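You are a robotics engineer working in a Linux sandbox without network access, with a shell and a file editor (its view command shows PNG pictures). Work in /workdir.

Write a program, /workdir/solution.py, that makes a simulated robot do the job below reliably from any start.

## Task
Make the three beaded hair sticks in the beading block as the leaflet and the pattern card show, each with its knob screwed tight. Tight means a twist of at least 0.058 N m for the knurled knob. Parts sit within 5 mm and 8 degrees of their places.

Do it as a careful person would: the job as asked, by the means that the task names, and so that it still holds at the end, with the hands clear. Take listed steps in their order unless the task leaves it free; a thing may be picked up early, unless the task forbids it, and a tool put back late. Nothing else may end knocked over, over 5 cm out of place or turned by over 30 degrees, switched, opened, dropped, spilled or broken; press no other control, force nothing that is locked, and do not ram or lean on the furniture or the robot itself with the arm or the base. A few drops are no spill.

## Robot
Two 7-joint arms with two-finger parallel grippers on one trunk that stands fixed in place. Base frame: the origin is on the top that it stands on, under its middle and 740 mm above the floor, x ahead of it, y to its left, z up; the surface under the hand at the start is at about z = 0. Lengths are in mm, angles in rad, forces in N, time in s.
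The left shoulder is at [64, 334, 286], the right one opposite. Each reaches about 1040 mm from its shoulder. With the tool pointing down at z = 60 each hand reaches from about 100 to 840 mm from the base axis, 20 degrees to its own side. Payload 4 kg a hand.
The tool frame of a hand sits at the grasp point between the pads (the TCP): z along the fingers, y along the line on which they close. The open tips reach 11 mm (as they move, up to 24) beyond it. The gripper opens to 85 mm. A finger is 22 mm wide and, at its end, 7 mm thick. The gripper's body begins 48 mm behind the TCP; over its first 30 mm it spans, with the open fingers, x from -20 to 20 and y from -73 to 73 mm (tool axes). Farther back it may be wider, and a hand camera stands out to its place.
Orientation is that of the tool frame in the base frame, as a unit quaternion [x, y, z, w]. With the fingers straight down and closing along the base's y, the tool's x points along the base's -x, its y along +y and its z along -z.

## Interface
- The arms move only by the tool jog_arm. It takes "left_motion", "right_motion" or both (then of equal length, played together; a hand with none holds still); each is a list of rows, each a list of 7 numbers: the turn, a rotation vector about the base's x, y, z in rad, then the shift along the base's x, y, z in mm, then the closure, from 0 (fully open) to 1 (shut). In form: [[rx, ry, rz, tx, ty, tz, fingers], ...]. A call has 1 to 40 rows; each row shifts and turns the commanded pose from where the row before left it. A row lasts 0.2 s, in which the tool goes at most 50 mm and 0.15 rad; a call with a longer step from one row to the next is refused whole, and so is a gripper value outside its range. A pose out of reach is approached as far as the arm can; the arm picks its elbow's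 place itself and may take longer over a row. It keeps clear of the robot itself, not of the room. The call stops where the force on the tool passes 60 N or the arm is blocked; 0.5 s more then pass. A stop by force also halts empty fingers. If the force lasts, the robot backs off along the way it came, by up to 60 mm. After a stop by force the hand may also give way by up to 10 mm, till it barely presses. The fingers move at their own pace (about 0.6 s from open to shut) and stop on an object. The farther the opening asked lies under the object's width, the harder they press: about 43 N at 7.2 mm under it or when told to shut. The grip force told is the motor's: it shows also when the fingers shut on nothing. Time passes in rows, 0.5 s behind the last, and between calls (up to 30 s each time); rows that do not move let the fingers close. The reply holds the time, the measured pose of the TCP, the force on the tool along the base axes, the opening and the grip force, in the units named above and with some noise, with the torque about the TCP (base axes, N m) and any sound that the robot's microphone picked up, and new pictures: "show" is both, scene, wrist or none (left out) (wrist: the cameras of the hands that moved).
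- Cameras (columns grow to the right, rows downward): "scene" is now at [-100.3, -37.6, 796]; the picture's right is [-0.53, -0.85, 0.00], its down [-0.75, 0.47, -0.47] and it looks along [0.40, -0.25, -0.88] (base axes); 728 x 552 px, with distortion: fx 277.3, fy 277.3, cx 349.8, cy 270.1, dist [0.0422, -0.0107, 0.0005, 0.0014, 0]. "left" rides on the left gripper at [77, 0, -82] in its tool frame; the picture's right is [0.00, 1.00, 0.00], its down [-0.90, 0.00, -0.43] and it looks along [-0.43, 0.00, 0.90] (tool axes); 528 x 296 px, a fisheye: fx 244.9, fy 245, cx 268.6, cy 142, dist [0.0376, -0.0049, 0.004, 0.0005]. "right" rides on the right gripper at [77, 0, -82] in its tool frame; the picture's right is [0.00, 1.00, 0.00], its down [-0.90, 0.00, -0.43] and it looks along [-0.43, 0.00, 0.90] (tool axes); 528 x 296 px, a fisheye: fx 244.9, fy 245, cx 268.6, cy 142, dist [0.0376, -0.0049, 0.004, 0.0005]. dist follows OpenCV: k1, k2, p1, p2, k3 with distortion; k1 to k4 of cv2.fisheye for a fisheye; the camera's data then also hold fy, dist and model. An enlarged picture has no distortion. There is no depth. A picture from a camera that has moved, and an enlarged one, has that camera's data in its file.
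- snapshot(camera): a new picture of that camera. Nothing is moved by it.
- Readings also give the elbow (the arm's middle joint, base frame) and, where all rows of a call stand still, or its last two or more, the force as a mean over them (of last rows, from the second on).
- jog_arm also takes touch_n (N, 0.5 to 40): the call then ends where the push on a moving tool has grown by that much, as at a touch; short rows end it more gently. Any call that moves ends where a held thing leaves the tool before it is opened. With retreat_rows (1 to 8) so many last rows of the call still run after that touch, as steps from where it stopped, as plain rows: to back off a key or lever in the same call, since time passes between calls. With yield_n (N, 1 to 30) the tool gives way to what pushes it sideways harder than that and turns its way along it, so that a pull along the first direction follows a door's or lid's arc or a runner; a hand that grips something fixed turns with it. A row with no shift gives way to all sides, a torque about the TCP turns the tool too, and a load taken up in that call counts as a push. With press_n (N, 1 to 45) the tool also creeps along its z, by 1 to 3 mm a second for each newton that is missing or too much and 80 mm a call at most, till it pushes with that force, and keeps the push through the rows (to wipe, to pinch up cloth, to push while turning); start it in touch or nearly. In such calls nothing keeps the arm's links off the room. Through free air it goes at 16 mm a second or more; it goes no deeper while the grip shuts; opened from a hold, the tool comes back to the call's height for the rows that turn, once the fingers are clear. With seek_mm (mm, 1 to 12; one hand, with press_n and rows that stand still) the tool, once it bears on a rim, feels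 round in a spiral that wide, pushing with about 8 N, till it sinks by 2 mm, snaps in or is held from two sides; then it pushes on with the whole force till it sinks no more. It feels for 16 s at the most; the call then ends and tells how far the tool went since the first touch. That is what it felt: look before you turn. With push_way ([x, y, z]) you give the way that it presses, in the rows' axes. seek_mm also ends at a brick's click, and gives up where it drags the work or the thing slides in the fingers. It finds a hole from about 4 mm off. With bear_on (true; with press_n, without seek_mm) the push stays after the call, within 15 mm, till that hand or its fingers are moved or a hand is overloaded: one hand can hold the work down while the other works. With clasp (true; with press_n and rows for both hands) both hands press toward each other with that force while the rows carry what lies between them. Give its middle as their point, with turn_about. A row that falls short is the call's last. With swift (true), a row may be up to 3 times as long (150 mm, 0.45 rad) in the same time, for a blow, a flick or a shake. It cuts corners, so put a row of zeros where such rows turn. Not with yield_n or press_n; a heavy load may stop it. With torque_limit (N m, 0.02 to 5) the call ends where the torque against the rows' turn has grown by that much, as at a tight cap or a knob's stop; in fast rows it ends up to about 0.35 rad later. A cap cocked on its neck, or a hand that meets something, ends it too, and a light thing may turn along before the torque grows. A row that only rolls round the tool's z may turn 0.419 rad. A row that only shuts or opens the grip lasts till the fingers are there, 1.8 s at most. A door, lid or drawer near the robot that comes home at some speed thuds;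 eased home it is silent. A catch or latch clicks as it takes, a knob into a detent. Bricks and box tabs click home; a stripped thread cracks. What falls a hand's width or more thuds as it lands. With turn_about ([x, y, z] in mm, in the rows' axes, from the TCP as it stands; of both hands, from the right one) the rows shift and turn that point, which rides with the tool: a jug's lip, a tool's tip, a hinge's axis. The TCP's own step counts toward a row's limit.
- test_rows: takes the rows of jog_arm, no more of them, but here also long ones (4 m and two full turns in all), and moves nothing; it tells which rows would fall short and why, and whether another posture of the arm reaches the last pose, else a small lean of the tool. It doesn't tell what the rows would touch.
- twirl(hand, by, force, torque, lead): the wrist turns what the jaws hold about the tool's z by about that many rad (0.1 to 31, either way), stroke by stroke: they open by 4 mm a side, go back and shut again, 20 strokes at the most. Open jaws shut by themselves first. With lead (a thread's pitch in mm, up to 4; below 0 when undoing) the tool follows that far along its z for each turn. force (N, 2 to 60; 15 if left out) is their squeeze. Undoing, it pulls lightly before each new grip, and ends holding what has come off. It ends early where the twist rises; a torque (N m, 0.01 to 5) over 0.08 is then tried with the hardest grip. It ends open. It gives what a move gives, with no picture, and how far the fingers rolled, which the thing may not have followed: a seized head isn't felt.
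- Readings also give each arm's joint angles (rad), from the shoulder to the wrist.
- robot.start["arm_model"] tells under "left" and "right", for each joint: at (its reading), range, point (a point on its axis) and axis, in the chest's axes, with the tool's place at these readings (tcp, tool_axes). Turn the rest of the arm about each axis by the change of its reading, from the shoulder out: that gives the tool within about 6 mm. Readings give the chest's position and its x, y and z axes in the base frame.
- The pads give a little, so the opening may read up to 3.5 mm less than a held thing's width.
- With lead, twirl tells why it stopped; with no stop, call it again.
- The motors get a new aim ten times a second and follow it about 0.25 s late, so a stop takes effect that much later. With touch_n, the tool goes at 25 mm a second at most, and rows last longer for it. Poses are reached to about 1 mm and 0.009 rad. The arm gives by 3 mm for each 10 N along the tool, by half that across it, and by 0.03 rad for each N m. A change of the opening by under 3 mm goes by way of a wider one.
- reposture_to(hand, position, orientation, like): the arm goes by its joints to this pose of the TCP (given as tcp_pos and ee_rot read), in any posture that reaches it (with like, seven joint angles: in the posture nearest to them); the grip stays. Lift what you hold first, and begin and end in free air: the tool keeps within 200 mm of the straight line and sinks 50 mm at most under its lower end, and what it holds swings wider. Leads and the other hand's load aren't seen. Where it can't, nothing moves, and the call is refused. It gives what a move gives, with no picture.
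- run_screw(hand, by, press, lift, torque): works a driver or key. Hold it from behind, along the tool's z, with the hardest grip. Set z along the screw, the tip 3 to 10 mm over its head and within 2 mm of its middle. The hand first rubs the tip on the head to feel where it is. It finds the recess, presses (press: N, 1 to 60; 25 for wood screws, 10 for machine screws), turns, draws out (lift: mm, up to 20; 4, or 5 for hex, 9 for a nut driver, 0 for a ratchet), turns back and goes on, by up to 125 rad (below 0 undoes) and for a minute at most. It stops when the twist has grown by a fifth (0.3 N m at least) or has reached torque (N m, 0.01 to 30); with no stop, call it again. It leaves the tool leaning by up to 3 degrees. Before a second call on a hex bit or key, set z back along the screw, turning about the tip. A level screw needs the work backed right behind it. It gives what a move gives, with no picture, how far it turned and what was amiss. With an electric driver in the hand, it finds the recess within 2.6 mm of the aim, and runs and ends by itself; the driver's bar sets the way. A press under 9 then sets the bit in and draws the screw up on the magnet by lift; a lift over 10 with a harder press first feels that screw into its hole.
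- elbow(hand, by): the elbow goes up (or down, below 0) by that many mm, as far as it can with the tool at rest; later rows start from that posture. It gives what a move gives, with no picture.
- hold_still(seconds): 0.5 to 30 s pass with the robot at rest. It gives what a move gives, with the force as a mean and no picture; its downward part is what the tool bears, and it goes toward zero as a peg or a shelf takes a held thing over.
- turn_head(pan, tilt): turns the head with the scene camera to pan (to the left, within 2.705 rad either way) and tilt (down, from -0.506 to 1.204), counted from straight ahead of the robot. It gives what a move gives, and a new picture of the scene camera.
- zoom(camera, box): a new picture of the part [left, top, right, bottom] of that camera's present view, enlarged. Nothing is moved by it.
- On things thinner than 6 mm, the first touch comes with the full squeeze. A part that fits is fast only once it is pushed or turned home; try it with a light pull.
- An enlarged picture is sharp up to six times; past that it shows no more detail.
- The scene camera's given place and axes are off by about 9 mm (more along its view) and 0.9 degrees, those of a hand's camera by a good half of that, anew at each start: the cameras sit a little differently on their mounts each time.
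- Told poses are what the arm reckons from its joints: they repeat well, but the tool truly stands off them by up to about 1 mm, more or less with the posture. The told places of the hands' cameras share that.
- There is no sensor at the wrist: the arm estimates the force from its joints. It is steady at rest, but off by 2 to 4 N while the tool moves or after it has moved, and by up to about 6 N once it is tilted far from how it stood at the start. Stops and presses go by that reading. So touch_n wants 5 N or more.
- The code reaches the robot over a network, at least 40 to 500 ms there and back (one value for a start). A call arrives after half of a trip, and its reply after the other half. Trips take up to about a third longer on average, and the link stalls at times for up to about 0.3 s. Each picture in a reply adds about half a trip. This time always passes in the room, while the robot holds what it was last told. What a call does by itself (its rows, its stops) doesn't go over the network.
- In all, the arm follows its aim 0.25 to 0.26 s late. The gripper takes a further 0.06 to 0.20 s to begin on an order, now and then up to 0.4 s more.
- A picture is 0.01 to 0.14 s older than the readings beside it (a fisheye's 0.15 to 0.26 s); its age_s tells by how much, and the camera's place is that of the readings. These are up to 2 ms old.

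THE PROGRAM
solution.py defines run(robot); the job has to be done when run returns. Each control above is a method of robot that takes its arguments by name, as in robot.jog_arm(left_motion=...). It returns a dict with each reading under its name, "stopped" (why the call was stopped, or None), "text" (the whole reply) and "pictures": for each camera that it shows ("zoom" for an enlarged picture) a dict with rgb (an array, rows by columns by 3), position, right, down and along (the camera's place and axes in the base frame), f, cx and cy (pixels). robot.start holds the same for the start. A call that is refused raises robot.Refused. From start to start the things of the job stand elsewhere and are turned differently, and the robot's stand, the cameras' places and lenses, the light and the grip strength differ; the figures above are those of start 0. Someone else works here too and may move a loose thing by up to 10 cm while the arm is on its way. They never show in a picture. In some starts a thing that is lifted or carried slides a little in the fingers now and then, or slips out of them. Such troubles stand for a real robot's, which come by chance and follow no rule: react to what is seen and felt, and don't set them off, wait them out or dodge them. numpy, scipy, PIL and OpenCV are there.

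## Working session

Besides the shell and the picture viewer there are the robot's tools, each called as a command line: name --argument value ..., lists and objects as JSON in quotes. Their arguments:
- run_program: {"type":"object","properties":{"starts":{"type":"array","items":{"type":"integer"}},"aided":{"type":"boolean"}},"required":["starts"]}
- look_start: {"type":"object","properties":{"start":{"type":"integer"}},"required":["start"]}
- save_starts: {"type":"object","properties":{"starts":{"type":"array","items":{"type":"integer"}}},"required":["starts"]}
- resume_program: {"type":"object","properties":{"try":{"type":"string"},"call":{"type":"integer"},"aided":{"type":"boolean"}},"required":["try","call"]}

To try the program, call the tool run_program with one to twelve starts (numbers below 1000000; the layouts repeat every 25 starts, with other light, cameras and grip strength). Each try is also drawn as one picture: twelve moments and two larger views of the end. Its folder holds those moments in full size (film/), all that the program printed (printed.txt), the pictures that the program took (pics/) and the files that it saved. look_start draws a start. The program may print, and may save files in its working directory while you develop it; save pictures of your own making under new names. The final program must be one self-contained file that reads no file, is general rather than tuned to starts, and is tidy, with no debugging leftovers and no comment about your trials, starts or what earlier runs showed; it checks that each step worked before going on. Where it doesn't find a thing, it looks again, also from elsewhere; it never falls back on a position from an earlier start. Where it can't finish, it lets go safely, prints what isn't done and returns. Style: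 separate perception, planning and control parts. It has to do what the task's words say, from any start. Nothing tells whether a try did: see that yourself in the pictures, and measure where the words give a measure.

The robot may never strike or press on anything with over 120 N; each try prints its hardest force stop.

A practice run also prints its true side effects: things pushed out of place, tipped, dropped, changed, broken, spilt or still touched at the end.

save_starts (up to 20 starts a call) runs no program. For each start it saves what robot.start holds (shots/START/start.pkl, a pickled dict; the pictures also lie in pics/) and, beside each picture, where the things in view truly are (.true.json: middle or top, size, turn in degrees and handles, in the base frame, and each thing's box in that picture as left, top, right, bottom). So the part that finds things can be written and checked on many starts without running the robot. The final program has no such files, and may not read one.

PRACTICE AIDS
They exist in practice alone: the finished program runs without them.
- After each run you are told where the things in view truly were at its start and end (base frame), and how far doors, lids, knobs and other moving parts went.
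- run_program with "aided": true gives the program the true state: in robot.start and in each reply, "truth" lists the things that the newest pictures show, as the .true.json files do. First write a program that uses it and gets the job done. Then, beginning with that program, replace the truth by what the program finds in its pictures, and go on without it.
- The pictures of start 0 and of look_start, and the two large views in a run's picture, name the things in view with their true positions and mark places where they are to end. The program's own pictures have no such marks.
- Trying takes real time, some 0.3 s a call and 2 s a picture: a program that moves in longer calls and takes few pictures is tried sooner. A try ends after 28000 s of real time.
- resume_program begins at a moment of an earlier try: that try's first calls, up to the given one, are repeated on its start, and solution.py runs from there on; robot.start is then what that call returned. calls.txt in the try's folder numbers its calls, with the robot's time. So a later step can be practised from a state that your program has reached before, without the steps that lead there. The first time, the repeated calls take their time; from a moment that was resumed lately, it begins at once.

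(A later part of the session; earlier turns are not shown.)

run_program --starts '[28,29,30,31]' --aided true

```text
start 28: the program ran to its end; ended at 1635 s after 855 calls; force stops 0; side effects: none; picture: runs/035_start28/film.png
truly, at the start (base frame, mm): hair stick middle [29.0, -210.0, 20.0], turned 45.0 degrees; cube bead middle [604.0, -658.0, 7.0], turned 55.0 degrees; disc bead middle [462.0, -403.0, 5.0], turned 170.0 degrees; barrel bead middle [259.0, -616.0, 7.0], turned -149.0 degrees; hexagon bead middle [332.0, -680.0, 6.0], turned 58.0 degrees; hair stick middle [63.0, -176.0, 20.0], turned 45.0 degrees; barrel bead middle [245.0, -432.0, 7.0], turned -170.0 degrees; hexagon bead middle [281.0, -492.0, 6.0], turned 139.0 degrees; cube bead middle [390.0, -704.0, 7.0], turned 157.0 degrees; disc bead middle [134.0, -265.0, 5.0], turned -159.0 degrees; hair stick middle [97.0, -142.0, 20.0], turned 45.0 degrees; disc bead middle [586.0, -760.0, 5.0], turned -120.0 degrees; cube bead middle [404.0, -337.0, 7.0], turned -38.0 degrees; hexagon bead middle [540.0, -468.0, 6.0], turned -169.0 degrees; barrel bead middle [387.0, -554.0, 15.0], turned 55.0 degrees; knurled knob middle [210.0, -350.0, 8.0], turned -162.0 degrees
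truly, at the end (base frame, mm): hair stick middle [275.0, -333.0, 89.0], turned -25.0 degrees; cube bead middle [274.0, -334.0, 150.0], turned 139.0 degrees; disc bead middle [325.0, -385.0, 121.0], turned 169.0 degrees; barrel bead middle [226.0, -278.0, 147.0], turned -129.0 degrees; hexagon bead middle [274.0, -334.0, 137.0], turned 110.0 degrees; hair stick middle [327.0, -385.0, 89.0], turned -26.0 degrees; barrel bead middle [275.0, -334.0, 124.0], turned -135.0 degrees; hexagon bead middle [226.0, -278.0, 160.0], turned 170.0 degrees; cube bead middle [225.0, -278.0, 124.0], turned -127.0 degrees; disc bead middle [274.0, -334.0, 161.0], turned -37.0 degrees; hair stick middle [224.0, -279.0, 89.0], turned -50.0 degrees; disc bead middle [226.0, -278.0, 135.0], turned -82.0 degrees; cube bead middle [325.0, -385.0, 133.0], turned -30.0 degrees; hexagon bead middle [324.0, -385.0, 146.0], turned 179.0 degrees; barrel bead middle [324.0, -386.0, 159.0], turned 98.0 degrees; knurled knob middle [273.0, -334.0, 173.0], turned -42.0 degrees
trying again: the right hand was stopped: stopped (right hand): the held thing left the tool; the commanded pose is now the measured one
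stick 1 is done
stick 2 is done
stick 3 is done

start 29: the program ran to its end; ended at 2190 s after 1087 calls; force stops 0; side effects: none; picture: runs/035_start29/film.png
truly, at the start (base frame, mm): hair stick middle [29.0, -210.0, 20.0], turned 45.0 degrees; cube bead middle [304.0, -451.0, 7.0], turned -169.0 degrees; disc bead middle [574.0, -766.0, 5.0], turned -27.0 degrees; barrel bead middle [505.0, -594.0, 15.0], turned 129.0 degrees; hexagon bead middle [348.0, -664.0, 6.0], turned 77.0 degrees; hair stick middle [63.0, -176.0, 20.0], turned 45.0 degrees; barrel bead middle [421.0, -332.0, 7.0], turned 159.0 degrees; hexagon bead middle [625.0, -676.0, 6.0], turned 95.0 degrees; cube bead middle [430.0, -715.0, 7.0], turned 162.0 degrees; disc bead middle [182.0, -411.0, 5.0], turned 119.0 degrees; hair stick middle [97.0, -142.0, 20.0], turned 45.0 degrees; disc bead middle [216.0, -356.0, 5.0], turned -65.0 degrees; cube bead middle [347.0, -293.0, 7.0], turned 161.0 degrees; hexagon bead middle [153.0, -516.0, 6.0], turned -115.0 degrees; barrel bead middle [157.0, -364.0, 7.0], turned -162.0 degrees; knurled knob middle [384.0, -695.0, 8.0], turned -49.0 degrees
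truly, at the end (base frame, mm): hair stick middle [274.0, -332.0, 89.0], turned -23.0 degrees; cube bead middle [273.0, -331.0, 150.0], turned -129.0 degrees; disc bead middle [224.0, -279.0, 135.0], turned -23.0 degrees; barrel bead middle [224.0, -279.0, 147.0], turned 164.0 degrees; hexagon bead middle [273.0, -331.0, 137.0], turned 171.0 degrees; hair stick middle [330.0, -386.0, 89.0], turned -24.0 degrees; barrel bead middle [274.0, -331.0, 124.0], turned -179.0 degrees; hexagon bead middle [224.0, -278.0, 160.0], turned 51.0 degrees; cube bead middle [224.0, -279.0, 124.0], turned 168.0 degrees; disc bead middle [273.0, -331.0, 161.0], turned 110.0 degrees; hair stick middle [224.0, -279.0, 89.0], turned -109.0 degrees; disc bead middle [331.0, -387.0, 121.0], turned -71.0 degrees; cube bead middle [331.0, -387.0, 133.0], turned -127.0 degrees; hexagon bead middle [331.0, -388.0, 146.0], turned -67.0 degrees; barrel bead middle [331.0, -388.0, 159.0], turned 162.0 degrees; knurled knob middle [224.0, -278.0, 173.0], turned 62.0 degrees
trying again: the blue part is not where it was
trying again: the blue part is not where it was
trying again: the blue part is not where it was
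trying again: the blue part is not where it was
trying again: the green part is not where it was
trying again: something slipped out of the right hand
trying again: the right hand was stopped: stopped (right hand): the held thing left the tool; the commanded pose is now the measured one
stick 1 is done
stick 2 is done
stick 3 is done

start 30: the program ran to its end; ended at 1538 s after 895 calls; force stops 0; side effects: none; picture: runs/035_start30/film.png
truly, at the start (base frame, mm): hair stick middle [29.0, -210.0, 20.0], turned 45.0 degrees; cube bead middle [256.0, -576.0, 7.0], turned 16.0 degrees; disc bead middle [222.0, -404.0, 5.0], turned 152.0 degrees; barrel bead middle [369.0, -336.0, 7.0], turned 149.0 degrees; hexagon bead middle [262.0, -526.0, 6.0], turned 29.0 degrees; hair stick middle [63.0, -176.0, 20.0], turned 45.0 degrees; barrel bead middle [559.0, -717.0, 7.0], turned 14.0 degrees; hexagon bead middle [314.0, -459.0, 6.0], turned -49.0 degrees; cube bead middle [409.0, -493.0, 15.0], turned -22.0 degrees; disc bead middle [473.0, -600.0, 13.0], turned -155.0 degrees; hair stick middle [97.0, -142.0, 20.0], turned 45.0 degrees; disc bead middle [495.0, -469.0, 5.0], turned 127.0 degrees; cube bead middle [332.0, -290.0, 7.0], turned -136.0 degrees; hexagon bead middle [344.0, -665.0, 6.0], turned -94.0 degrees; barrel bead middle [114.0, -430.0, 7.0], turned -130.0 degrees; knurled knob middle [434.0, -363.0, 8.0], turned 103.0 degrees
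truly, at the end (base frame, mm): hair stick middle [277.0, -333.0, 89.0], turned -53.0 degrees; cube bead middle [222.0, -277.0, 124.0], turned 33.0 degrees; disc bead middle [331.0, -385.0, 121.0], turned 147.0 degrees; barrel bead middle [222.0, -277.0, 147.0], turned 90.0 degrees; hexagon bead middle [221.0, -277.0, 160.0], turned 30.0 degrees; hair stick middle [330.0, -385.0, 89.0], turned -24.0 degrees; barrel bead middle [277.0, -333.0, 124.0], turned 45.0 degrees; hexagon bead middle [277.0, -333.0, 137.0], turned -32.0 degrees; cube bead middle [277.0, -333.0, 150.0], turned 27.0 degrees; disc bead middle [277.0, -333.0, 161.0], turned -143.0 degrees; hair stick middle [222.0, -278.0, 89.0], turned -74.0 degrees; disc bead middle [222.0, -277.0, 135.0], turned 126.0 degrees; cube bead middle [331.0, -385.0, 133.0], turned 141.0 degrees; hexagon bead middle [331.0, -385.0, 146.0], turned -69.0 degrees; barrel bead middle [331.0, -385.0, 159.0], turned -160.0 degrees; knurled knob middle [332.0, -385.0, 173.0], turned 65.0 degrees
trying again: the fingers did not shut on what they went for
trying again: the yellow part is not where it was
trying again: the right hand was stopped: stopped in row 1 (right hand): the held thing left the tool; the commanded pose is now the measured one
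trying again: the right hand was stopped: stopped (right hand): the held thing left the tool; the commanded pose is now the measured one
trying again: the brass part is not where it was
trying again: the brass part is not where it was
trying again: the brass part is not where it was
stick 1 is done
stick 2 is done
stick 3 is done

start 31: the program ran to its end; ended at 1600 s after 960 calls; force stops 0; side effects: none; picture: runs/035_start31/film.png
truly, at the start (base frame, mm): hair stick middle [29.0, -210.0, 20.0], turned 45.0 degrees; cube bead middle [522.0, -472.0, 7.0], turned -55.0 degrees; disc bead middle [196.0, -372.0, 5.0], turned 160.0 degrees; barrel bead middle [352.0, -533.0, 15.0], turned 101.0 degrees; hexagon bead middle [389.0, -567.0, 14.0], turned -19.0 degrees; hair stick middle [63.0, -176.0, 20.0], turned 45.0 degrees; barrel bead middle [460.0, -638.0, 15.0], turned -136.0 degrees; hexagon bead middle [145.0, -360.0, 6.0], turned -70.0 degrees; cube bead middle [491.0, -613.0, 15.0], turned 164.0 degrees; disc bead middle [253.0, -219.0, 5.0], turned -177.0 degrees; hair stick middle [97.0, -142.0, 20.0], turned 45.0 degrees; disc bead middle [347.0, -321.0, 5.0], turned -2.0 degrees; cube bead middle [197.0, -435.0, 7.0], turned 63.0 degrees; hexagon bead middle [411.0, -491.0, 14.0], turned 49.0 degrees; barrel bead middle [284.0, -472.0, 7.0], turned -147.0 degrees; knurled knob middle [248.0, -531.0, 8.0], turned -23.0 degrees
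truly, at the end (base frame, mm): hair stick middle [277.0, -333.0, 89.0], turned -26.0 degrees; cube bead middle [278.0, -334.0, 150.0], turned -46.0 degrees; disc bead middle [220.0, -283.0, 135.0], turned -156.0 degrees; barrel bead middle [327.0, -390.0, 159.0], turned 139.0 degrees; hexagon bead middle [278.0, -334.0, 137.0], turned 46.0 degrees; hair stick middle [329.0, -387.0, 89.0], turned -25.0 degrees; barrel bead middle [278.0, -334.0, 124.0], turned -61.0 degrees; hexagon bead middle [220.0, -283.0, 160.0], turned -82.0 degrees; cube bead middle [221.0, -282.0, 124.0], turned -140.0 degrees; disc bead middle [279.0, -334.0, 161.0], turned 137.0 degrees; hair stick middle [222.0, -281.0, 89.0], turned -59.0 degrees; disc bead middle [328.0, -389.0, 121.0], turned -8.0 degrees; cube bead middle [328.0, -389.0, 133.0], turned 144.0 degrees; hexagon bead middle [327.0, -389.0, 146.0], turned 113.0 degrees; barrel bead middle [220.0, -283.0, 147.0], turned -108.0 degrees; knurled knob middle [220.0, -284.0, 173.0], turned 31.0 degrees
trying again: the fingers did not shut on what they went for
trying again: the white part is not where it was
trying again: the white part is not where it was
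trying again: the right hand was stopped: stopped in row 1 (right hand): the held thing left the tool; the commanded pose is now the measured one
trying again: the right hand was stopped: stopped (right hand): the held thing left the tool; the commanded pose is now the measured one
trying again: the right hand was stopped: stopped in row 3 (right hand): the held thing left the tool; the commanded pose is now the measured one
stick 1 is done
stick 2 is done
stick 3 is done
```

```bash
cd /workdir; for s in 28 29 30 31; do echo "=== $s"; grep -n "PRINT\|DROP\|measure_gap\|REFUS\|measure_tip None\|twirl" runs/035_start$s/log.txt | grep -v "is done" | cut -c1-170 | sed 's/\[[^]]*\] o=.*STOP/STOP/'; done | cut -c1-150
```

```text
=== 28
570:   REFUSED reposture_to right reach<put_down<go_for<fetch<add_bead [ 772.8 -228.   139. ] [-1.09, 0.46, -0.44, 2.23, -1.21, -0.39, 1.01] it found 
682:DROP descent
690:      * measure_tip None
721: 585 t= 982.2 cpu= 0.0 twirl r [3.5, 60, 0.07540000000000001, 0.7] STOP the twist at the wrist rose to the torque as
722: 586 t= 994.5 cpu= 0.0 twirl r [1, 60, 0.07540000000000001, 0.7] STOP the twist at the wrist rose to the torque aske
731:      * measure_gap (np.float64(-0.3), array([359.6, -38.7, 172.5]), 'TRUE hexagon bead [358.5 -38.9 160. ] tilt 2 yaw 169.0')
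832: 682 t=1240.2 cpu= 0.0 twirl r [3.5, 60, 0.07540000000000001, 0.7] STOP the twist at the wrist rose to the torque as
833: 683 t=1252.7 cpu= 0.0 twirl r [1, 60, 0.07540000000000001, 0.7] STOP the twist at the wrist rose to the torque asked f
842:      * measure_gap (np.float64(-0.4), array([435.5, -42.2, 172.8]), 'TRUE knurled knob [434.9 -43.1 173. ] tilt 2 yaw -44.0')
881:DROP carry
889:PRINT trying again: the right hand was stopped: stopped (right hand): the held thing left the tool; the commanded pose is now the measured one
1006: 836 t=1592.9 cpu= 0.0 twirl r [3.5, 60, 0.07540000000000001, 0.7] STOP the twist at the wrist rose to the torque aske
1007: 837 t=1605.3 cpu= 0.0 twirl r [1, 60, 0.07540000000000001, 0.7] STOP the twist at the wrist rose to the torque ask
1016:      * measure_gap (np.float64(0.4), array([511.6, -43.8, 173.6]), 'TRUE barrel bead [509.8 -44.5 159. ] tilt 3 yaw 96.0')
=== 29
443:PRINT trying again: the blue part is not where it was
480:PRINT trying again: the blue part is not where it was
517:PRINT trying again: the blue part is not where it was
554:PRINT trying again: the blue part is not where it was
730:PRINT trying again: the green part is not where it was
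954:DROP descent
962:      * measure_tip None
975:PRINT trying again: something slipped out of the right hand
1008: 821 t=1470.4 cpu= 0.0 twirl r [3.5, 60, 0.07540000000000001, 0.7] STOP the twist at the wrist rose to the torque a
1009: 822 t=1486.8 cpu= 0.0 twirl r [1, 60, 0.07540000000000001, 0.7] [358.9 -39.4 195. ] o=21.3 g=0 F=[0.4 1.  0.4] | fingers rolled: 0.995 twirl<wit
1010: 823 t=1499.1 cpu= 0.0 twirl r [3.5, 60, 0.07540000000000001, 0.7] STOP the twist at the wrist rose to the torque a
1011: 824 t=1511.8 cpu= 0.0 twirl r [1, 60, 0.07540000000000001, 0.7] STOP the twist at the wrist rose to the torque ask
1020:      * measure_gap (np.float64(-1.1), array([358.3, -38.4, 175.6]), 'TRUE knurled knob [357.8 -39.6 173. ] tilt 1 yaw 60.0')
1121: 920 t=1767.6 cpu= 0.0 twirl r [3.5, 60, 0.07540000000000001, 0.7] STOP the twist at the wrist rose to the torque a
1122: 921 t=1779.9 cpu= 0.0 twirl r [1, 60, 0.07540000000000001, 0.7] STOP the twist at the wrist rose to the torque ask
1131:      * measure_gap (np.float64(0.5), array([433. , -38.6, 176.2]), 'TRUE disc bead [432.  -40.3 164. ] tilt 1 yaw 110.0')
1169:DROP carry
1177:PRINT trying again: the right hand was stopped: stopped (right hand): the held thing left the tool; the commanded pose is now the measured one
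1290:1069 t=2145.6 cpu= 0.0 twirl r [3.5, 60, 0.07540000000000001, 0.7] STOP the twist at the wrist rose to the torque a
1291:1070 t=2157.7 cpu= 0.0 twirl r [1, 60, 0.07540000000000001, 0.7] STOP the twist at the wrist rose to the torque ask
1300:      * measure_gap (np.float64(-0.7), array([507.9, -39.5, 177.6]), 'TRUE barrel bead [507.7 -41.  160. ] tilt 1 yaw 161.0')
=== 30
361:PRINT trying again: the fingers did not shut on what they went for
372:PRINT trying again: the yellow part is not where it was
731:DROP descent
747:PRINT trying again: the right hand was stopped: stopped in row 1 (right hand): the held thing left the tool; the commanded pose is now the measure
777: 630 t= 949.3 cpu= 0.0 twirl r [3.5, 60, 0.07540000000000001, 0.7] STOP the twist at the wrist rose to the torque as
778: 631 t= 962.2 cpu= 0.0 twirl r [1, 60, 0.07540000000000001, 0.7] STOP the twist at the wrist rose to the torque aske
787:      * measure_gap (np.float64(0.1), array([356.7, -39.9, 173.3]), 'TRUE knurled knob [356.4 -39.6 173. ] tilt 1 yaw 45.0')
860: 703 t=1156.5 cpu= 0.0 twirl r [3.5, 60, 0.07540000000000001, 0.7] STOP the twist at the wrist rose to the torque as
861: 704 t=1169.0 cpu= 0.0 twirl r [1, 60, 0.07540000000000001, 0.7] STOP the twist at the wrist rose to the torque asked f
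870:      * measure_gap (np.float64(-0.4), array([431.2, -40.5, 174.4]), 'TRUE disc bead [430.6 -40.3 163. ] tilt 0 yaw -144.0')
909:DROP carry
917:PRINT trying again: the right hand was stopped: stopped (right hand): the held thing left the tool; the commanded pose is now the measured one
931:PRINT trying again: the brass part is not where it was
942:PRINT trying again: the brass part is not where it was
953:PRINT trying again: the brass part is not where it was
1063: 877 t=1498.2 cpu= 0.0 twirl r [3.5, 60, 0.07540000000000001, 0.7] STOP the twist at the wrist rose to the torque a
1064: 878 t=1510.2 cpu= 0.0 twirl r [1, 60, 0.07540000000000001, 0.7] STOP the twist at the wrist rose to the torque ask
1073:      * measure_gap (np.float64(1.4), array([507.1, -36.2, 174.4]), 'TRUE knurled knob [506.3 -38.2 177. ] tilt 1 yaw 63.0')
=== 31
328:PRINT trying again: the fingers did not shut on what they went for
340:PRINT trying again: the white part is not where it was
352:PRINT trying again: the white part is not where it was
773:DROP descent
794:PRINT trying again: the right hand was stopped: stopped in row 1 (right hand): the held thing left the tool; the commanded pose is now the measure
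830: 675 t= 981.2 cpu= 0.0 twirl r [3.5, 60, 0.07540000000000001, 0.7] STOP the twist at the wrist rose to the torque as
831: 676 t= 993.5 cpu= 0.0 twirl r [1, 60, 0.07540000000000001, 0.7] STOP the twist at the wrist rose to the torque aske
840:      * measure_gap (np.float64(0.1), array([360.9, -42.2, 172.3]), 'TRUE knurled knob [361.3 -43.1 173. ] tilt 3 yaw 31.0')
918: 753 t=1197.1 cpu= 0.0 twirl r [3.5, 60, 0.07540000000000001, 0.7] STOP the twist at the wrist rose to the torque as
919: 754 t=1209.6 cpu= 0.0 twirl r [1, 60, 0.07540000000000001, 0.7] STOP the twist at the wrist rose to the torque aske
928:      * measure_gap (np.float64(-0.5), array([435.1, -40. , 172.3]), 'TRUE disc bead [434.9 -41.7 162. ] tilt 2 yaw 136.0')
967:DROP carry
975:PRINT trying again: the right hand was stopped: stopped (right hand): the held thing left the tool; the commanded pose is now the measured one
1019:PRINT trying again: the right hand was stopped: stopped in row 3 (right hand): the held thing left the tool; the commanded pose is now the measur
1132: 942 t=1560.6 cpu= 0.0 twirl r [3.5, 60, 0.07540000000000001, 0.7] STOP the twist at the wrist rose to the torque a
1133: 943 t=1573.0 cpu= 0.0 twirl r [1, 60, 0.07540000000000001, 0.7] STOP the twist at the wrist rose to the torque ask
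1142:      * measure_gap (np.float64(0.7), array([510.1, -45.2, 174.2]), 'TRUE barrel bead [509.8 -44.5 159. ] tilt 3 yaw 137.0')
```

View /workdir/runs/035_start29/film.png

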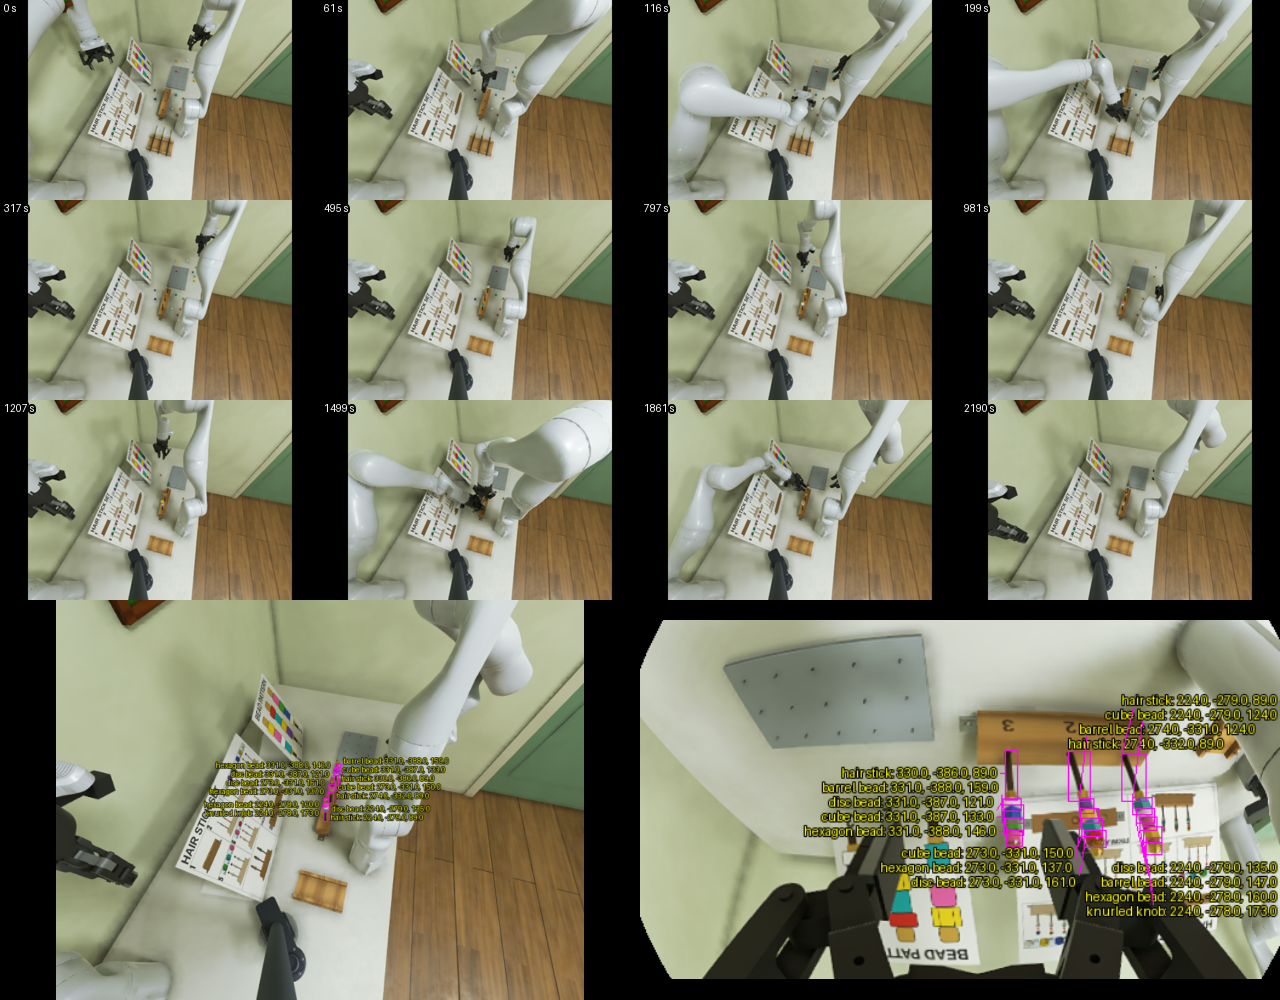

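```bash
cd /workdir; sed -n '425,600p' runs/035_start29/log.txt | grep "\* \|PRINT\|STEP\|zoom r.*examine" | cut -c1-260
```

```text
 361 t= 645.7 cpu= 0.0 zoom r [[227, 46, 315, 134]] close_up<examine<take<go_for<fetch<add_bead
      * is_shown (np.False_, 'blue', 0.13, 'white', array([748.1,  65.2,   7. ]), 'TRUE cube bead [758.7  53.    7. ] tilt 90 yaw -180.0')
      * measure_part ('blue', array([741. ,  69.6,  16.1]), None, 'TRUE cube bead [758.7  53.    7. ] tilt 90 yaw -180.0')
 365 t= 648.7 cpu= 0.0 zoom r [[167, 0, 376, 209]] close_up<examine<take<go_for<fetch<add_bead
PRINT trying again: the blue part is not where it was
 369 t= 652.6 cpu= 0.0 zoom r [[228, 46, 316, 134]] close_up<examine<take<go_for<fetch<add_bead
      * is_shown (True, 'blue', 0.75, 'blue', array([760.2,  51.8,   7. ]), 'TRUE cube bead [758.7  53.    7. ] tilt 90 yaw -180.0')
      * measure_part ('blue', array([760.6,  51.8,   7. ]), ('blue', 'q=0.84 at=[760.2  51.8   7. ] axis=[-0.0, 1.0, 0.0]'), 'TRUE cube bead [758.7  53.    7. ] tilt 90 yaw -180.0')
 374 t= 658.3 cpu= 0.0 zoom r [[228, 93, 316, 181]] close_up<examine<take<go_for<fetch<add_bead
      * is_shown (True, 'blue', 0.76, 'blue', array([760.3,  51.8,   7. ]), 'TRUE cube bead [758.7  53.    7. ] tilt 90 yaw -180.0')
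      * measure_part ('blue', array([760.2,  51.8,   7. ]), ('blue', 'q=0.86 at=[760.3  51.8   7. ] axis=[0.0, 1.0, 0.0]'), 'TRUE cube bead [758.7  53.    7. ] tilt 90 yaw -180.0')
 391 t= 687.6 cpu= 0.0 zoom r [[228, 46, 316, 134]] close_up<examine<take<go_for<fetch<add_bead
      * is_shown (np.False_, 'blue', 0.23, 'blue', array([716. ,  53.2,   7. ]), 'TRUE cube bead [719.8  49.5   7. ] tilt 90 yaw -179.0')
      * measure_part ('blue', array([710.7,  59.5,  16.3]), None, 'TRUE cube bead [719.8  49.5   7. ] tilt 90 yaw -179.0')
 395 t= 690.7 cpu= 0.0 zoom r [[167, 0, 376, 209]] close_up<examine<take<go_for<fetch<add_bead
PRINT trying again: the blue part is not where it was
 399 t= 694.7 cpu= 0.0 zoom r [[227, 46, 315, 134]] close_up<examine<take<go_for<fetch<add_bead
      * is_shown (True, 'blue', 0.74, 'blue', array([721.7,  47.7,   7. ]), 'TRUE cube bead [719.8  49.5   7. ] tilt 90 yaw -179.0')
      * measure_part ('blue', array([721.8,  46.9,   7. ]), ('blue', 'q=0.82 at=[721.7  47.7   7. ] axis=[0.01, 1.0, 0.0]'), 'TRUE cube bead [719.8  49.5   7. ] tilt 90 yaw -179.0')
 404 t= 700.4 cpu= 0.0 zoom r [[227, 91, 315, 179]] close_up<examine<take<go_for<fetch<add_bead
      * is_shown (True, 'blue', 0.76, 'blue', array([721.8,  47.6,   7. ]), 'TRUE cube bead [719.8  49.5   7. ] tilt 90 yaw -179.0')
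      * measure_part ('blue', array([721.7,  47.7,   7. ]), ('blue', 'q=0.85 at=[721.8  47.6   7. ] axis=[-0.0, 1.0, 0.0]'), 'TRUE cube bead [719.8  49.5   7. ] tilt 90 yaw -179.0')
 421 t= 729.2 cpu= 0.0 zoom r [[227, 46, 315, 134]] close_up<examine<take<go_for<fetch<add_bead
      * is_shown (np.False_, 'blue', 0.13, 'white', array([767.8,  65.3,   7. ]), 'TRUE cube bead [778.5  53.    7. ] tilt 90 yaw -180.0')
      * measure_part ('blue', array([761.2,  69.5,  16.7]), None, 'TRUE cube bead [778.5  53.    7. ] tilt 90 yaw -180.0')
 425 t= 732.3 cpu= 0.0 zoom r [[166, 0, 375, 209]] close_up<examine<take<go_for<fetch<add_bead
PRINT trying again: the blue part is not where it was
 429 t= 736.2 cpu= 0.0 zoom r [[227, 46, 315, 134]] close_up<examine<take<go_for<fetch<add_bead
      * is_shown (True, 'blue', 0.75, 'blue', array([779.7,  51.6,   7. ]), 'TRUE cube bead [778.5  53.    7. ] tilt 90 yaw -180.0')
      * measure_part ('blue', array([780.1,  51. ,   7. ]), ('blue', 'q=0.83 at=[779.7  51.6   7. ] axis=[0.0, 1.0, 0.0]'), 'TRUE cube bead [778.5  53.    7. ] tilt 90 yaw -180.0')
 434 t= 741.9 cpu= 0.0 zoom r [[229, 93, 317, 181]] close_up<examine<take<go_for<fetch<add_bead
      * is_shown (True, 'blue', 0.75, 'blue', array([779.7,  51.6,   7. ]), 'TRUE cube bead [778.5  53.    7. ] tilt 90 yaw -180.0')
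      * measure_part ('blue', array([779.7,  51.6,   7. ]), ('blue', 'q=0.86 at=[779.7  51.6   7. ] axis=[0.0, 1.0, 0.0]'), 'TRUE cube bead [778.5  53.    7. ] tilt 90 yaw -180.0')
 451 t= 769.9 cpu= 0.0 zoom r [[227, 46, 315, 134]] close_up<examine<take<go_for<fetch<add_bead
      * is_shown (np.False_, 'blue', 0.2, 'white', array([743.6,  66.7,   7. ]), 'TRUE cube bead [751.7  58.7   7. ] tilt 90 yaw 179.0')
      * measure_part ('blue', array([740.7,  69.7,  17.2]), None, 'TRUE cube bead [751.7  58.7   7. ] tilt 90 yaw 179.0')
 455 t= 773.0 cpu= 0.0 zoom r [[166, 0, 375, 209]] close_up<examine<take<go_for<fetch<add_bead
PRINT trying again: the blue part is not where it was
 459 t= 776.9 cpu= 0.0 zoom r [[226, 46, 314, 134]] close_up<examine<take<go_for<fetch<add_bead
      * is_shown (True, 'blue', 0.72, 'blue', array([753.8,  56.9,   7. ]), 'TRUE cube bead [751.7  58.7   7. ] tilt 90 yaw 179.0')
      * measure_part ('blue', array([754.1,  56.6,   7. ]), ('blue', 'q=0.81 at=[753.8  56.9   7. ] axis=[-1.0, 0.08, 0.0]'), 'TRUE cube bead [751.7  58.7   7. ] tilt 90 yaw 179.0')
 465 t= 788.5 cpu= 0.0 zoom r [[228, 93, 316, 181]] close_up<examine<take<go_for<fetch<add_bead
      * is_shown (True, 'blue', 0.73, 'blue', array([750.5,  56.4,   7. ]), 'TRUE cube bead [751.7  58.7   7. ] tilt 90 yaw 179.0')
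      * measure_part ('blue', array([753.8,  56.9,   7. ]), ('blue', 'q=0.51 at=[750.5  56.4   7. ] axis=[-0.01, 1.0, 0.0]'), 'TRUE cube bead [751.7  58.7   7. ] tilt 90 yaw 179.0')
 485 t= 835.4 cpu= 0.0 zoom r [[227, 46, 315, 134]] close_up<examine<take<go_for<fetch<add_bead
      * is_shown (True, 'blue', 0.72, 'blue', array([786.9,  53.5,   7. ]), 'TRUE cube bead [788.4  54.4   7. ] tilt 0 yaw -133.0')
      * measure_part ('blue', array([790.2,  59.1,  15.5]), ('blue', 'q=0.81 at=[786.9  53.5   7. ] axis=[0.0, 0.0, 1.0]'), 'TRUE cube bead [788.4  54.4   7. ] tilt 0 yaw -133.0')
 490 t= 841.1 cpu= 0.0 zoom r [[228, 89, 316, 177]] close_up<examine<take<go_for<fetch<add_bead
      * is_shown (True, 'blue', 0.7, 'blue', array([787.3,  53. ,   7. ]), 'TRUE cube bead [788.4  54.4   7. ] tilt 0 yaw -133.0')
      * measure_part ('blue', array([786.9,  53.5,   7. ]), ('blue', 'q=0.70 at=[787.3  53.    7. ] axis=[0.0, 0.0, 1.0]'), 'TRUE cube bead [788.4  54.4   7. ] tilt 0 yaw -133.0')
```

```bash
cd /workdir; echo 29; sed -n '715,745p' runs/035_start29/log.txt | grep "\* \|PRINT\|STEP" | cut -c1-240;  echo 30; sed -n '340,385p;917,975p' runs/035_start30/log.txt | grep "\* \|PRINT\|STEP\|grip<" | cut -c1-240; echo 31;  sed -n '310,365p;975,1030p' runs/035_start31/log.txt | grep "\* \|PRINT\|STEP\|grip<\|STOP" | cut -c1-240
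```

```text
29
      * is_shown (True, 'green', 0.73, 'green', array([ 600.8, -231.2,    6. ]), 'TRUE hexagon bead [ 602.5 -231.9    6. ] tilt 0 yaw -120.0')
      * measure_part ('green', array([ 600.7, -230.9,    6.5]), ('green', 'q=0.79 at=[ 600.8 -231.2    6. ] axis=[0.0, 0.0, 1.0]'), 'TRUE hexagon bead [ 602.5 -231.9    6. ] tilt 0 yaw -120.0')
      * is_shown (np.False_, 'green', 0.01, 'white', array([ 600.7, -231.2,    6. ]), 'TRUE hexagon bead [ 536.7 -268.     6. ] tilt 0 yaw -121.0')
      * measure_part ('green', array([ 600.8, -231.2,    6. ]), None, 'TRUE hexagon bead [ 536.7 -268.     6. ] tilt 0 yaw -121.0')
PRINT trying again: the green part is not where it was
      * is_shown (True, 'green', 0.72, 'green', array([ 535.2, -266.7,    6. ]), 'TRUE hexagon bead [ 536.7 -268.     6. ] tilt 0 yaw -121.0')
      * measure_part ('green', array([ 535.9, -267.5,    7. ]), ('green', 'q=0.79 at=[ 535.2 -266.7    6. ] axis=[0.0, 0.0, 1.0]'), 'TRUE hexagon bead [ 536.7 -268.     6. ] tilt 0 yaw -121.0')
      * is_shown (True, 'green', 0.71, 'green', array([ 535.2, -266.9,    6. ]), 'TRUE hexagon bead [ 536.7 -268.     6. ] tilt 0 yaw -121.0')
      * measure_part ('green', array([ 535.2, -266.7,    6. ]), ('green', 'q=0.79 at=[ 535.2 -266.9    6. ] axis=[0.0, 0.0, 1.0]'), 'TRUE hexagon bead [ 536.7 -268.     6. ] tilt 0 yaw -121.0')
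30
==== STEP add_bead [array([430.1, -39.1,  50. ])] t 427.4
      * is_shown (True, 'yellow', 0.77, 'yellow', array([ 557.7, -186.9,    6. ]), 'TRUE hexagon bead [ 557.2 -186.7    6. ] tilt 0 yaw 29.0')
      * measure_part ('yellow', array([ 558.3, -185.4,    7.1]), ('yellow', 'q=0.82 at=[ 557.7 -186.9    6. ] axis=[0.0, 0.0, 1.0]'), 'TRUE hexagon bead [ 557.2 -186.7    6. ] tilt 0 yaw 29.0')
      * is_shown (True, 'yellow', 0.73, 'yellow', array([ 557.8, -186.9,    6. ]), 'TRUE hexagon bead [ 557.2 -186.7    6. ] tilt 0 yaw 29.0')
      * measure_part ('yellow', array([ 557.7, -186.9,    6. ]), ('yellow', 'q=0.82 at=[ 557.8 -186.9    6. ] axis=[0.0, 0.0, 1.0]'), 'TRUE hexagon bead [ 557.2 -186.7    6. ] tilt 0 yaw 29.0')
 297 t= 444.2 cpu= 0.0 jog_a r [1] [ 558.  -187.    25.8] o=0.0 g=24 F=[ 0.  -0.7 -0.2] grip<pick_up<take<go_for<fetch<add_bead
PRINT trying again: the fingers did not shut on what they went for
      * is_shown (np.False_, 'brass', 0.01, 'white', array([ 557.9, -187.2,    7. ]), 'TRUE hexagon bead [ 546.6 -102.5    6. ] tilt 0 yaw -49.0')
      * measure_part ('yellow', array([ 557.8, -186.9,    6. ]), None, 'TRUE hexagon bead [ 546.6 -102.5    6. ] tilt 0 yaw -49.0')
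PRINT trying again: the yellow part is not where it was
      * is_shown (True, 'yellow', 0.76, 'yellow', array([ 546.8, -102.4,    6. ]), 'TRUE hexagon bead [ 546.6 -102.5    6. ] tilt 0 yaw -49.0')
      * measure_part ('yellow', array([ 547.3, -101.2,    7.1]), ('yellow', 'q=0.82 at=[ 546.8 -102.4    6. ] axis=[0.0, 0.0, 1.0]'), 'TRUE hexagon bead [ 546.6 -102.5    6. ] tilt 0 yaw -49.0')
      * is_shown (True, 'yellow', 0.76, 'yellow', array([ 546.8, -102.7,    6. ]), 'TRUE hexagon bead [ 546.6 -102.5    6. ] tilt 0 yaw -49.0')
      * measure_part ('yellow', array([ 546.8, -102.4,    6. ]), ('yellow', 'q=0.82 at=[ 546.8 -102.7    6. ] axis=[0.0, 0.0, 1.0]'), 'TRUE hexagon bead [ 546.6 -102.5    6. ] tilt 0 yaw -49.0')
PRINT trying again: the right hand was stopped: stopped (right hand): the held thing left the tool; the commanded pose is now the measured one
      * is_shown (np.False_, 'brass', 0.19, 'white', array([ 282.9, -311.2,    7. ]), 'TRUE knurled knob [ 499.2 -226.3    7. ] tilt 88 yaw 152.0')
      * measure_part ('brass', array([ 282.4, -301.3,    7.1]), None, 'TRUE knurled knob [ 499.2 -226.3    7. ] tilt 88 yaw 152.0')
PRINT trying again: the brass part is not where it was
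      * is_shown (np.False_, 'brass', 0.14, 'brass', array([ 220.3, -386.1,    7. ]), 'TRUE knurled knob [ 499.2 -226.3    7. ] tilt 88 yaw 152.0')
      * measure_part ('brass', array([ 220.5, -395.8,    7. ]), None, 'TRUE knurled knob [ 499.2 -226.3    7. ] tilt 88 yaw 152.0')
PRINT trying again: the brass part is not where it was
      * is_shown (np.False_, 'brass', 0.06, 'brass', array([ 139.2, -409.5,    7. ]), 'TRUE knurled knob [ 499.2 -226.3    7. ] tilt 88 yaw 152.0')
      * measure_part ('brass', array([ 142.8, -410.6,    7. ]), None, 'TRUE knurled knob [ 499.2 -226.3    7. ] tilt 88 yaw 152.0')
PRINT trying again: the brass part is not where it was
31
      * is_shown (True, 'white', 0.58, 'white', array([470.3,  70.1,   4.5]), 'TRUE disc bead [470.2  70.    5. ] tilt 0 yaw -169.0')
      * measure_part ('white', array([469.9,  70. ,   4.6]), ('white', 'q=0.70 at=[470.3  70.1   4.5] axis=[0.0, 0.0, 1.0]'), 'TRUE disc bead [470.2  70.    5. ] tilt 0 yaw -169.0')
      * is_shown (True, 'white', 0.57, 'white', array([470.3,  69.8,   4.5]), 'TRUE disc bead [470.2  70.    5. ] tilt 0 yaw -169.0')
      * measure_part ('white', array([470.3,  70.1,   4.5]), ('white', 'q=0.70 at=[470.3  69.8   4.5] axis=[0.0, 0.0, 1.0]'), 'TRUE disc bead [470.2  70.    5. ] tilt 0 yaw -169.0')
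 273 t= 411.3 cpu= 0.0 jog_a r [1] [470.4  69.7  25.7] o=0.0 g=19 F=[-0.1  0.9  0.7] grip<pick_up<take<go_for<fetch<add_bead
PRINT trying again: the fingers did not shut on what they went for
      * is_shown (np.False_, 'white', 0.01, 'white', array([472.8,  69.8,   9.6]), 'TRUE disc bead [538.1  41.7   5. ] tilt 0 yaw -168.0')
      * measure_part ('white', array([470.3,  69.8,   4.5]), None, 'TRUE disc bead [538.1  41.7   5. ] tilt 0 yaw -168.0')
PRINT trying again: the white part is not where it was
      * is_shown (np.False_, 'white', 0.2, 'brass', array([ 375.3, -296.9,    9.6]), 'TRUE hexagon bead [ 357.1 -152.     6. ] tilt 0 yaw -70.0')
      * measure_part ('white', array([ 379.2, -292.1,    9.3]), None, 'TRUE cube bead [ 446.9 -168.3    7. ] tilt 0 yaw 63.0')
PRINT trying again: the white part is not where it was
      * is_shown (True, 'white', 0.58, 'white', array([537.8,  42.1,   4.5]), 'TRUE disc bead [538.1  41.7   5. ] tilt 0 yaw -168.0')
      * measure_part ('white', array([538.2,  42.3,   9. ]), ('white', 'q=0.70 at=[537.8  42.1   4.5] axis=[0.0, 0.0, 1.0]'), 'TRUE disc bead [538.1  41.7   5. ] tilt 0 yaw -168.0')
      * is_shown (True, 'white', 0.56, 'white', array([538. ,  41.9,   4.5]), 'TRUE disc bead [538.1  41.7   5. ] tilt 0 yaw -168.0')
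PRINT trying again: the right hand was stopped: stopped (right hand): the held thing left the tool; the commanded pose is now the measured one
      * is_shown (True, 'brass', 0.65, 'brass', array([ 410.2, -116.7,    7. ]), 'TRUE hair stick [431.3 -39.6  89. ] tilt 1 yaw -26.0')
      * measure_part ('brass', array([ 409.9, -116.7,    7.3]), ('brass', 'q=0.75 at=[ 410.2 -116.7    7. ] axis=[0.88, -0.48, 0.0]'), 'TRUE hair stick [431.3 -39.6  89. ] tilt 1 yaw -26.0')
      * is_shown (True, 'brass', 0.62, 'brass', array([ 410.1, -116.7,    7. ]), 'TRUE hair stick [431.3 -39.6  89. ] tilt 1 yaw -26.0')
      * measure_part ('brass', array([ 410.2, -116.7,    7. ]), ('brass', 'q=0.75 at=[ 410.1 -116.7    7. ] axis=[0.88, -0.47, 0.0]'), 'TRUE hair stick [431.3 -39.6  89. ] tilt 1 yaw -26.0')
 839 t=1330.3 cpu= 0.0 jog_a r [1] [ 416.5 -120.3   30.8] o=12.9 g=24 F=[ 0.5 -0.3  2.5] grip<pick_up<take<go_for<fetch<add_knob
 840 t=1331.4 cpu= 0.0 jog_a r [6] [ 432.6 -123.6   63. ] o=0.0 g=17 F=[ 1.  -0.2  0.8] STOP stopped in row 3 (right hand): the held thing left the tool; glide<pick_up<take<go_for<fetch<add_knob
PRINT trying again: the right hand was stopped: stopped in row 3 (right hand): the held thing left the tool; the commanded pose is now the measured one
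```

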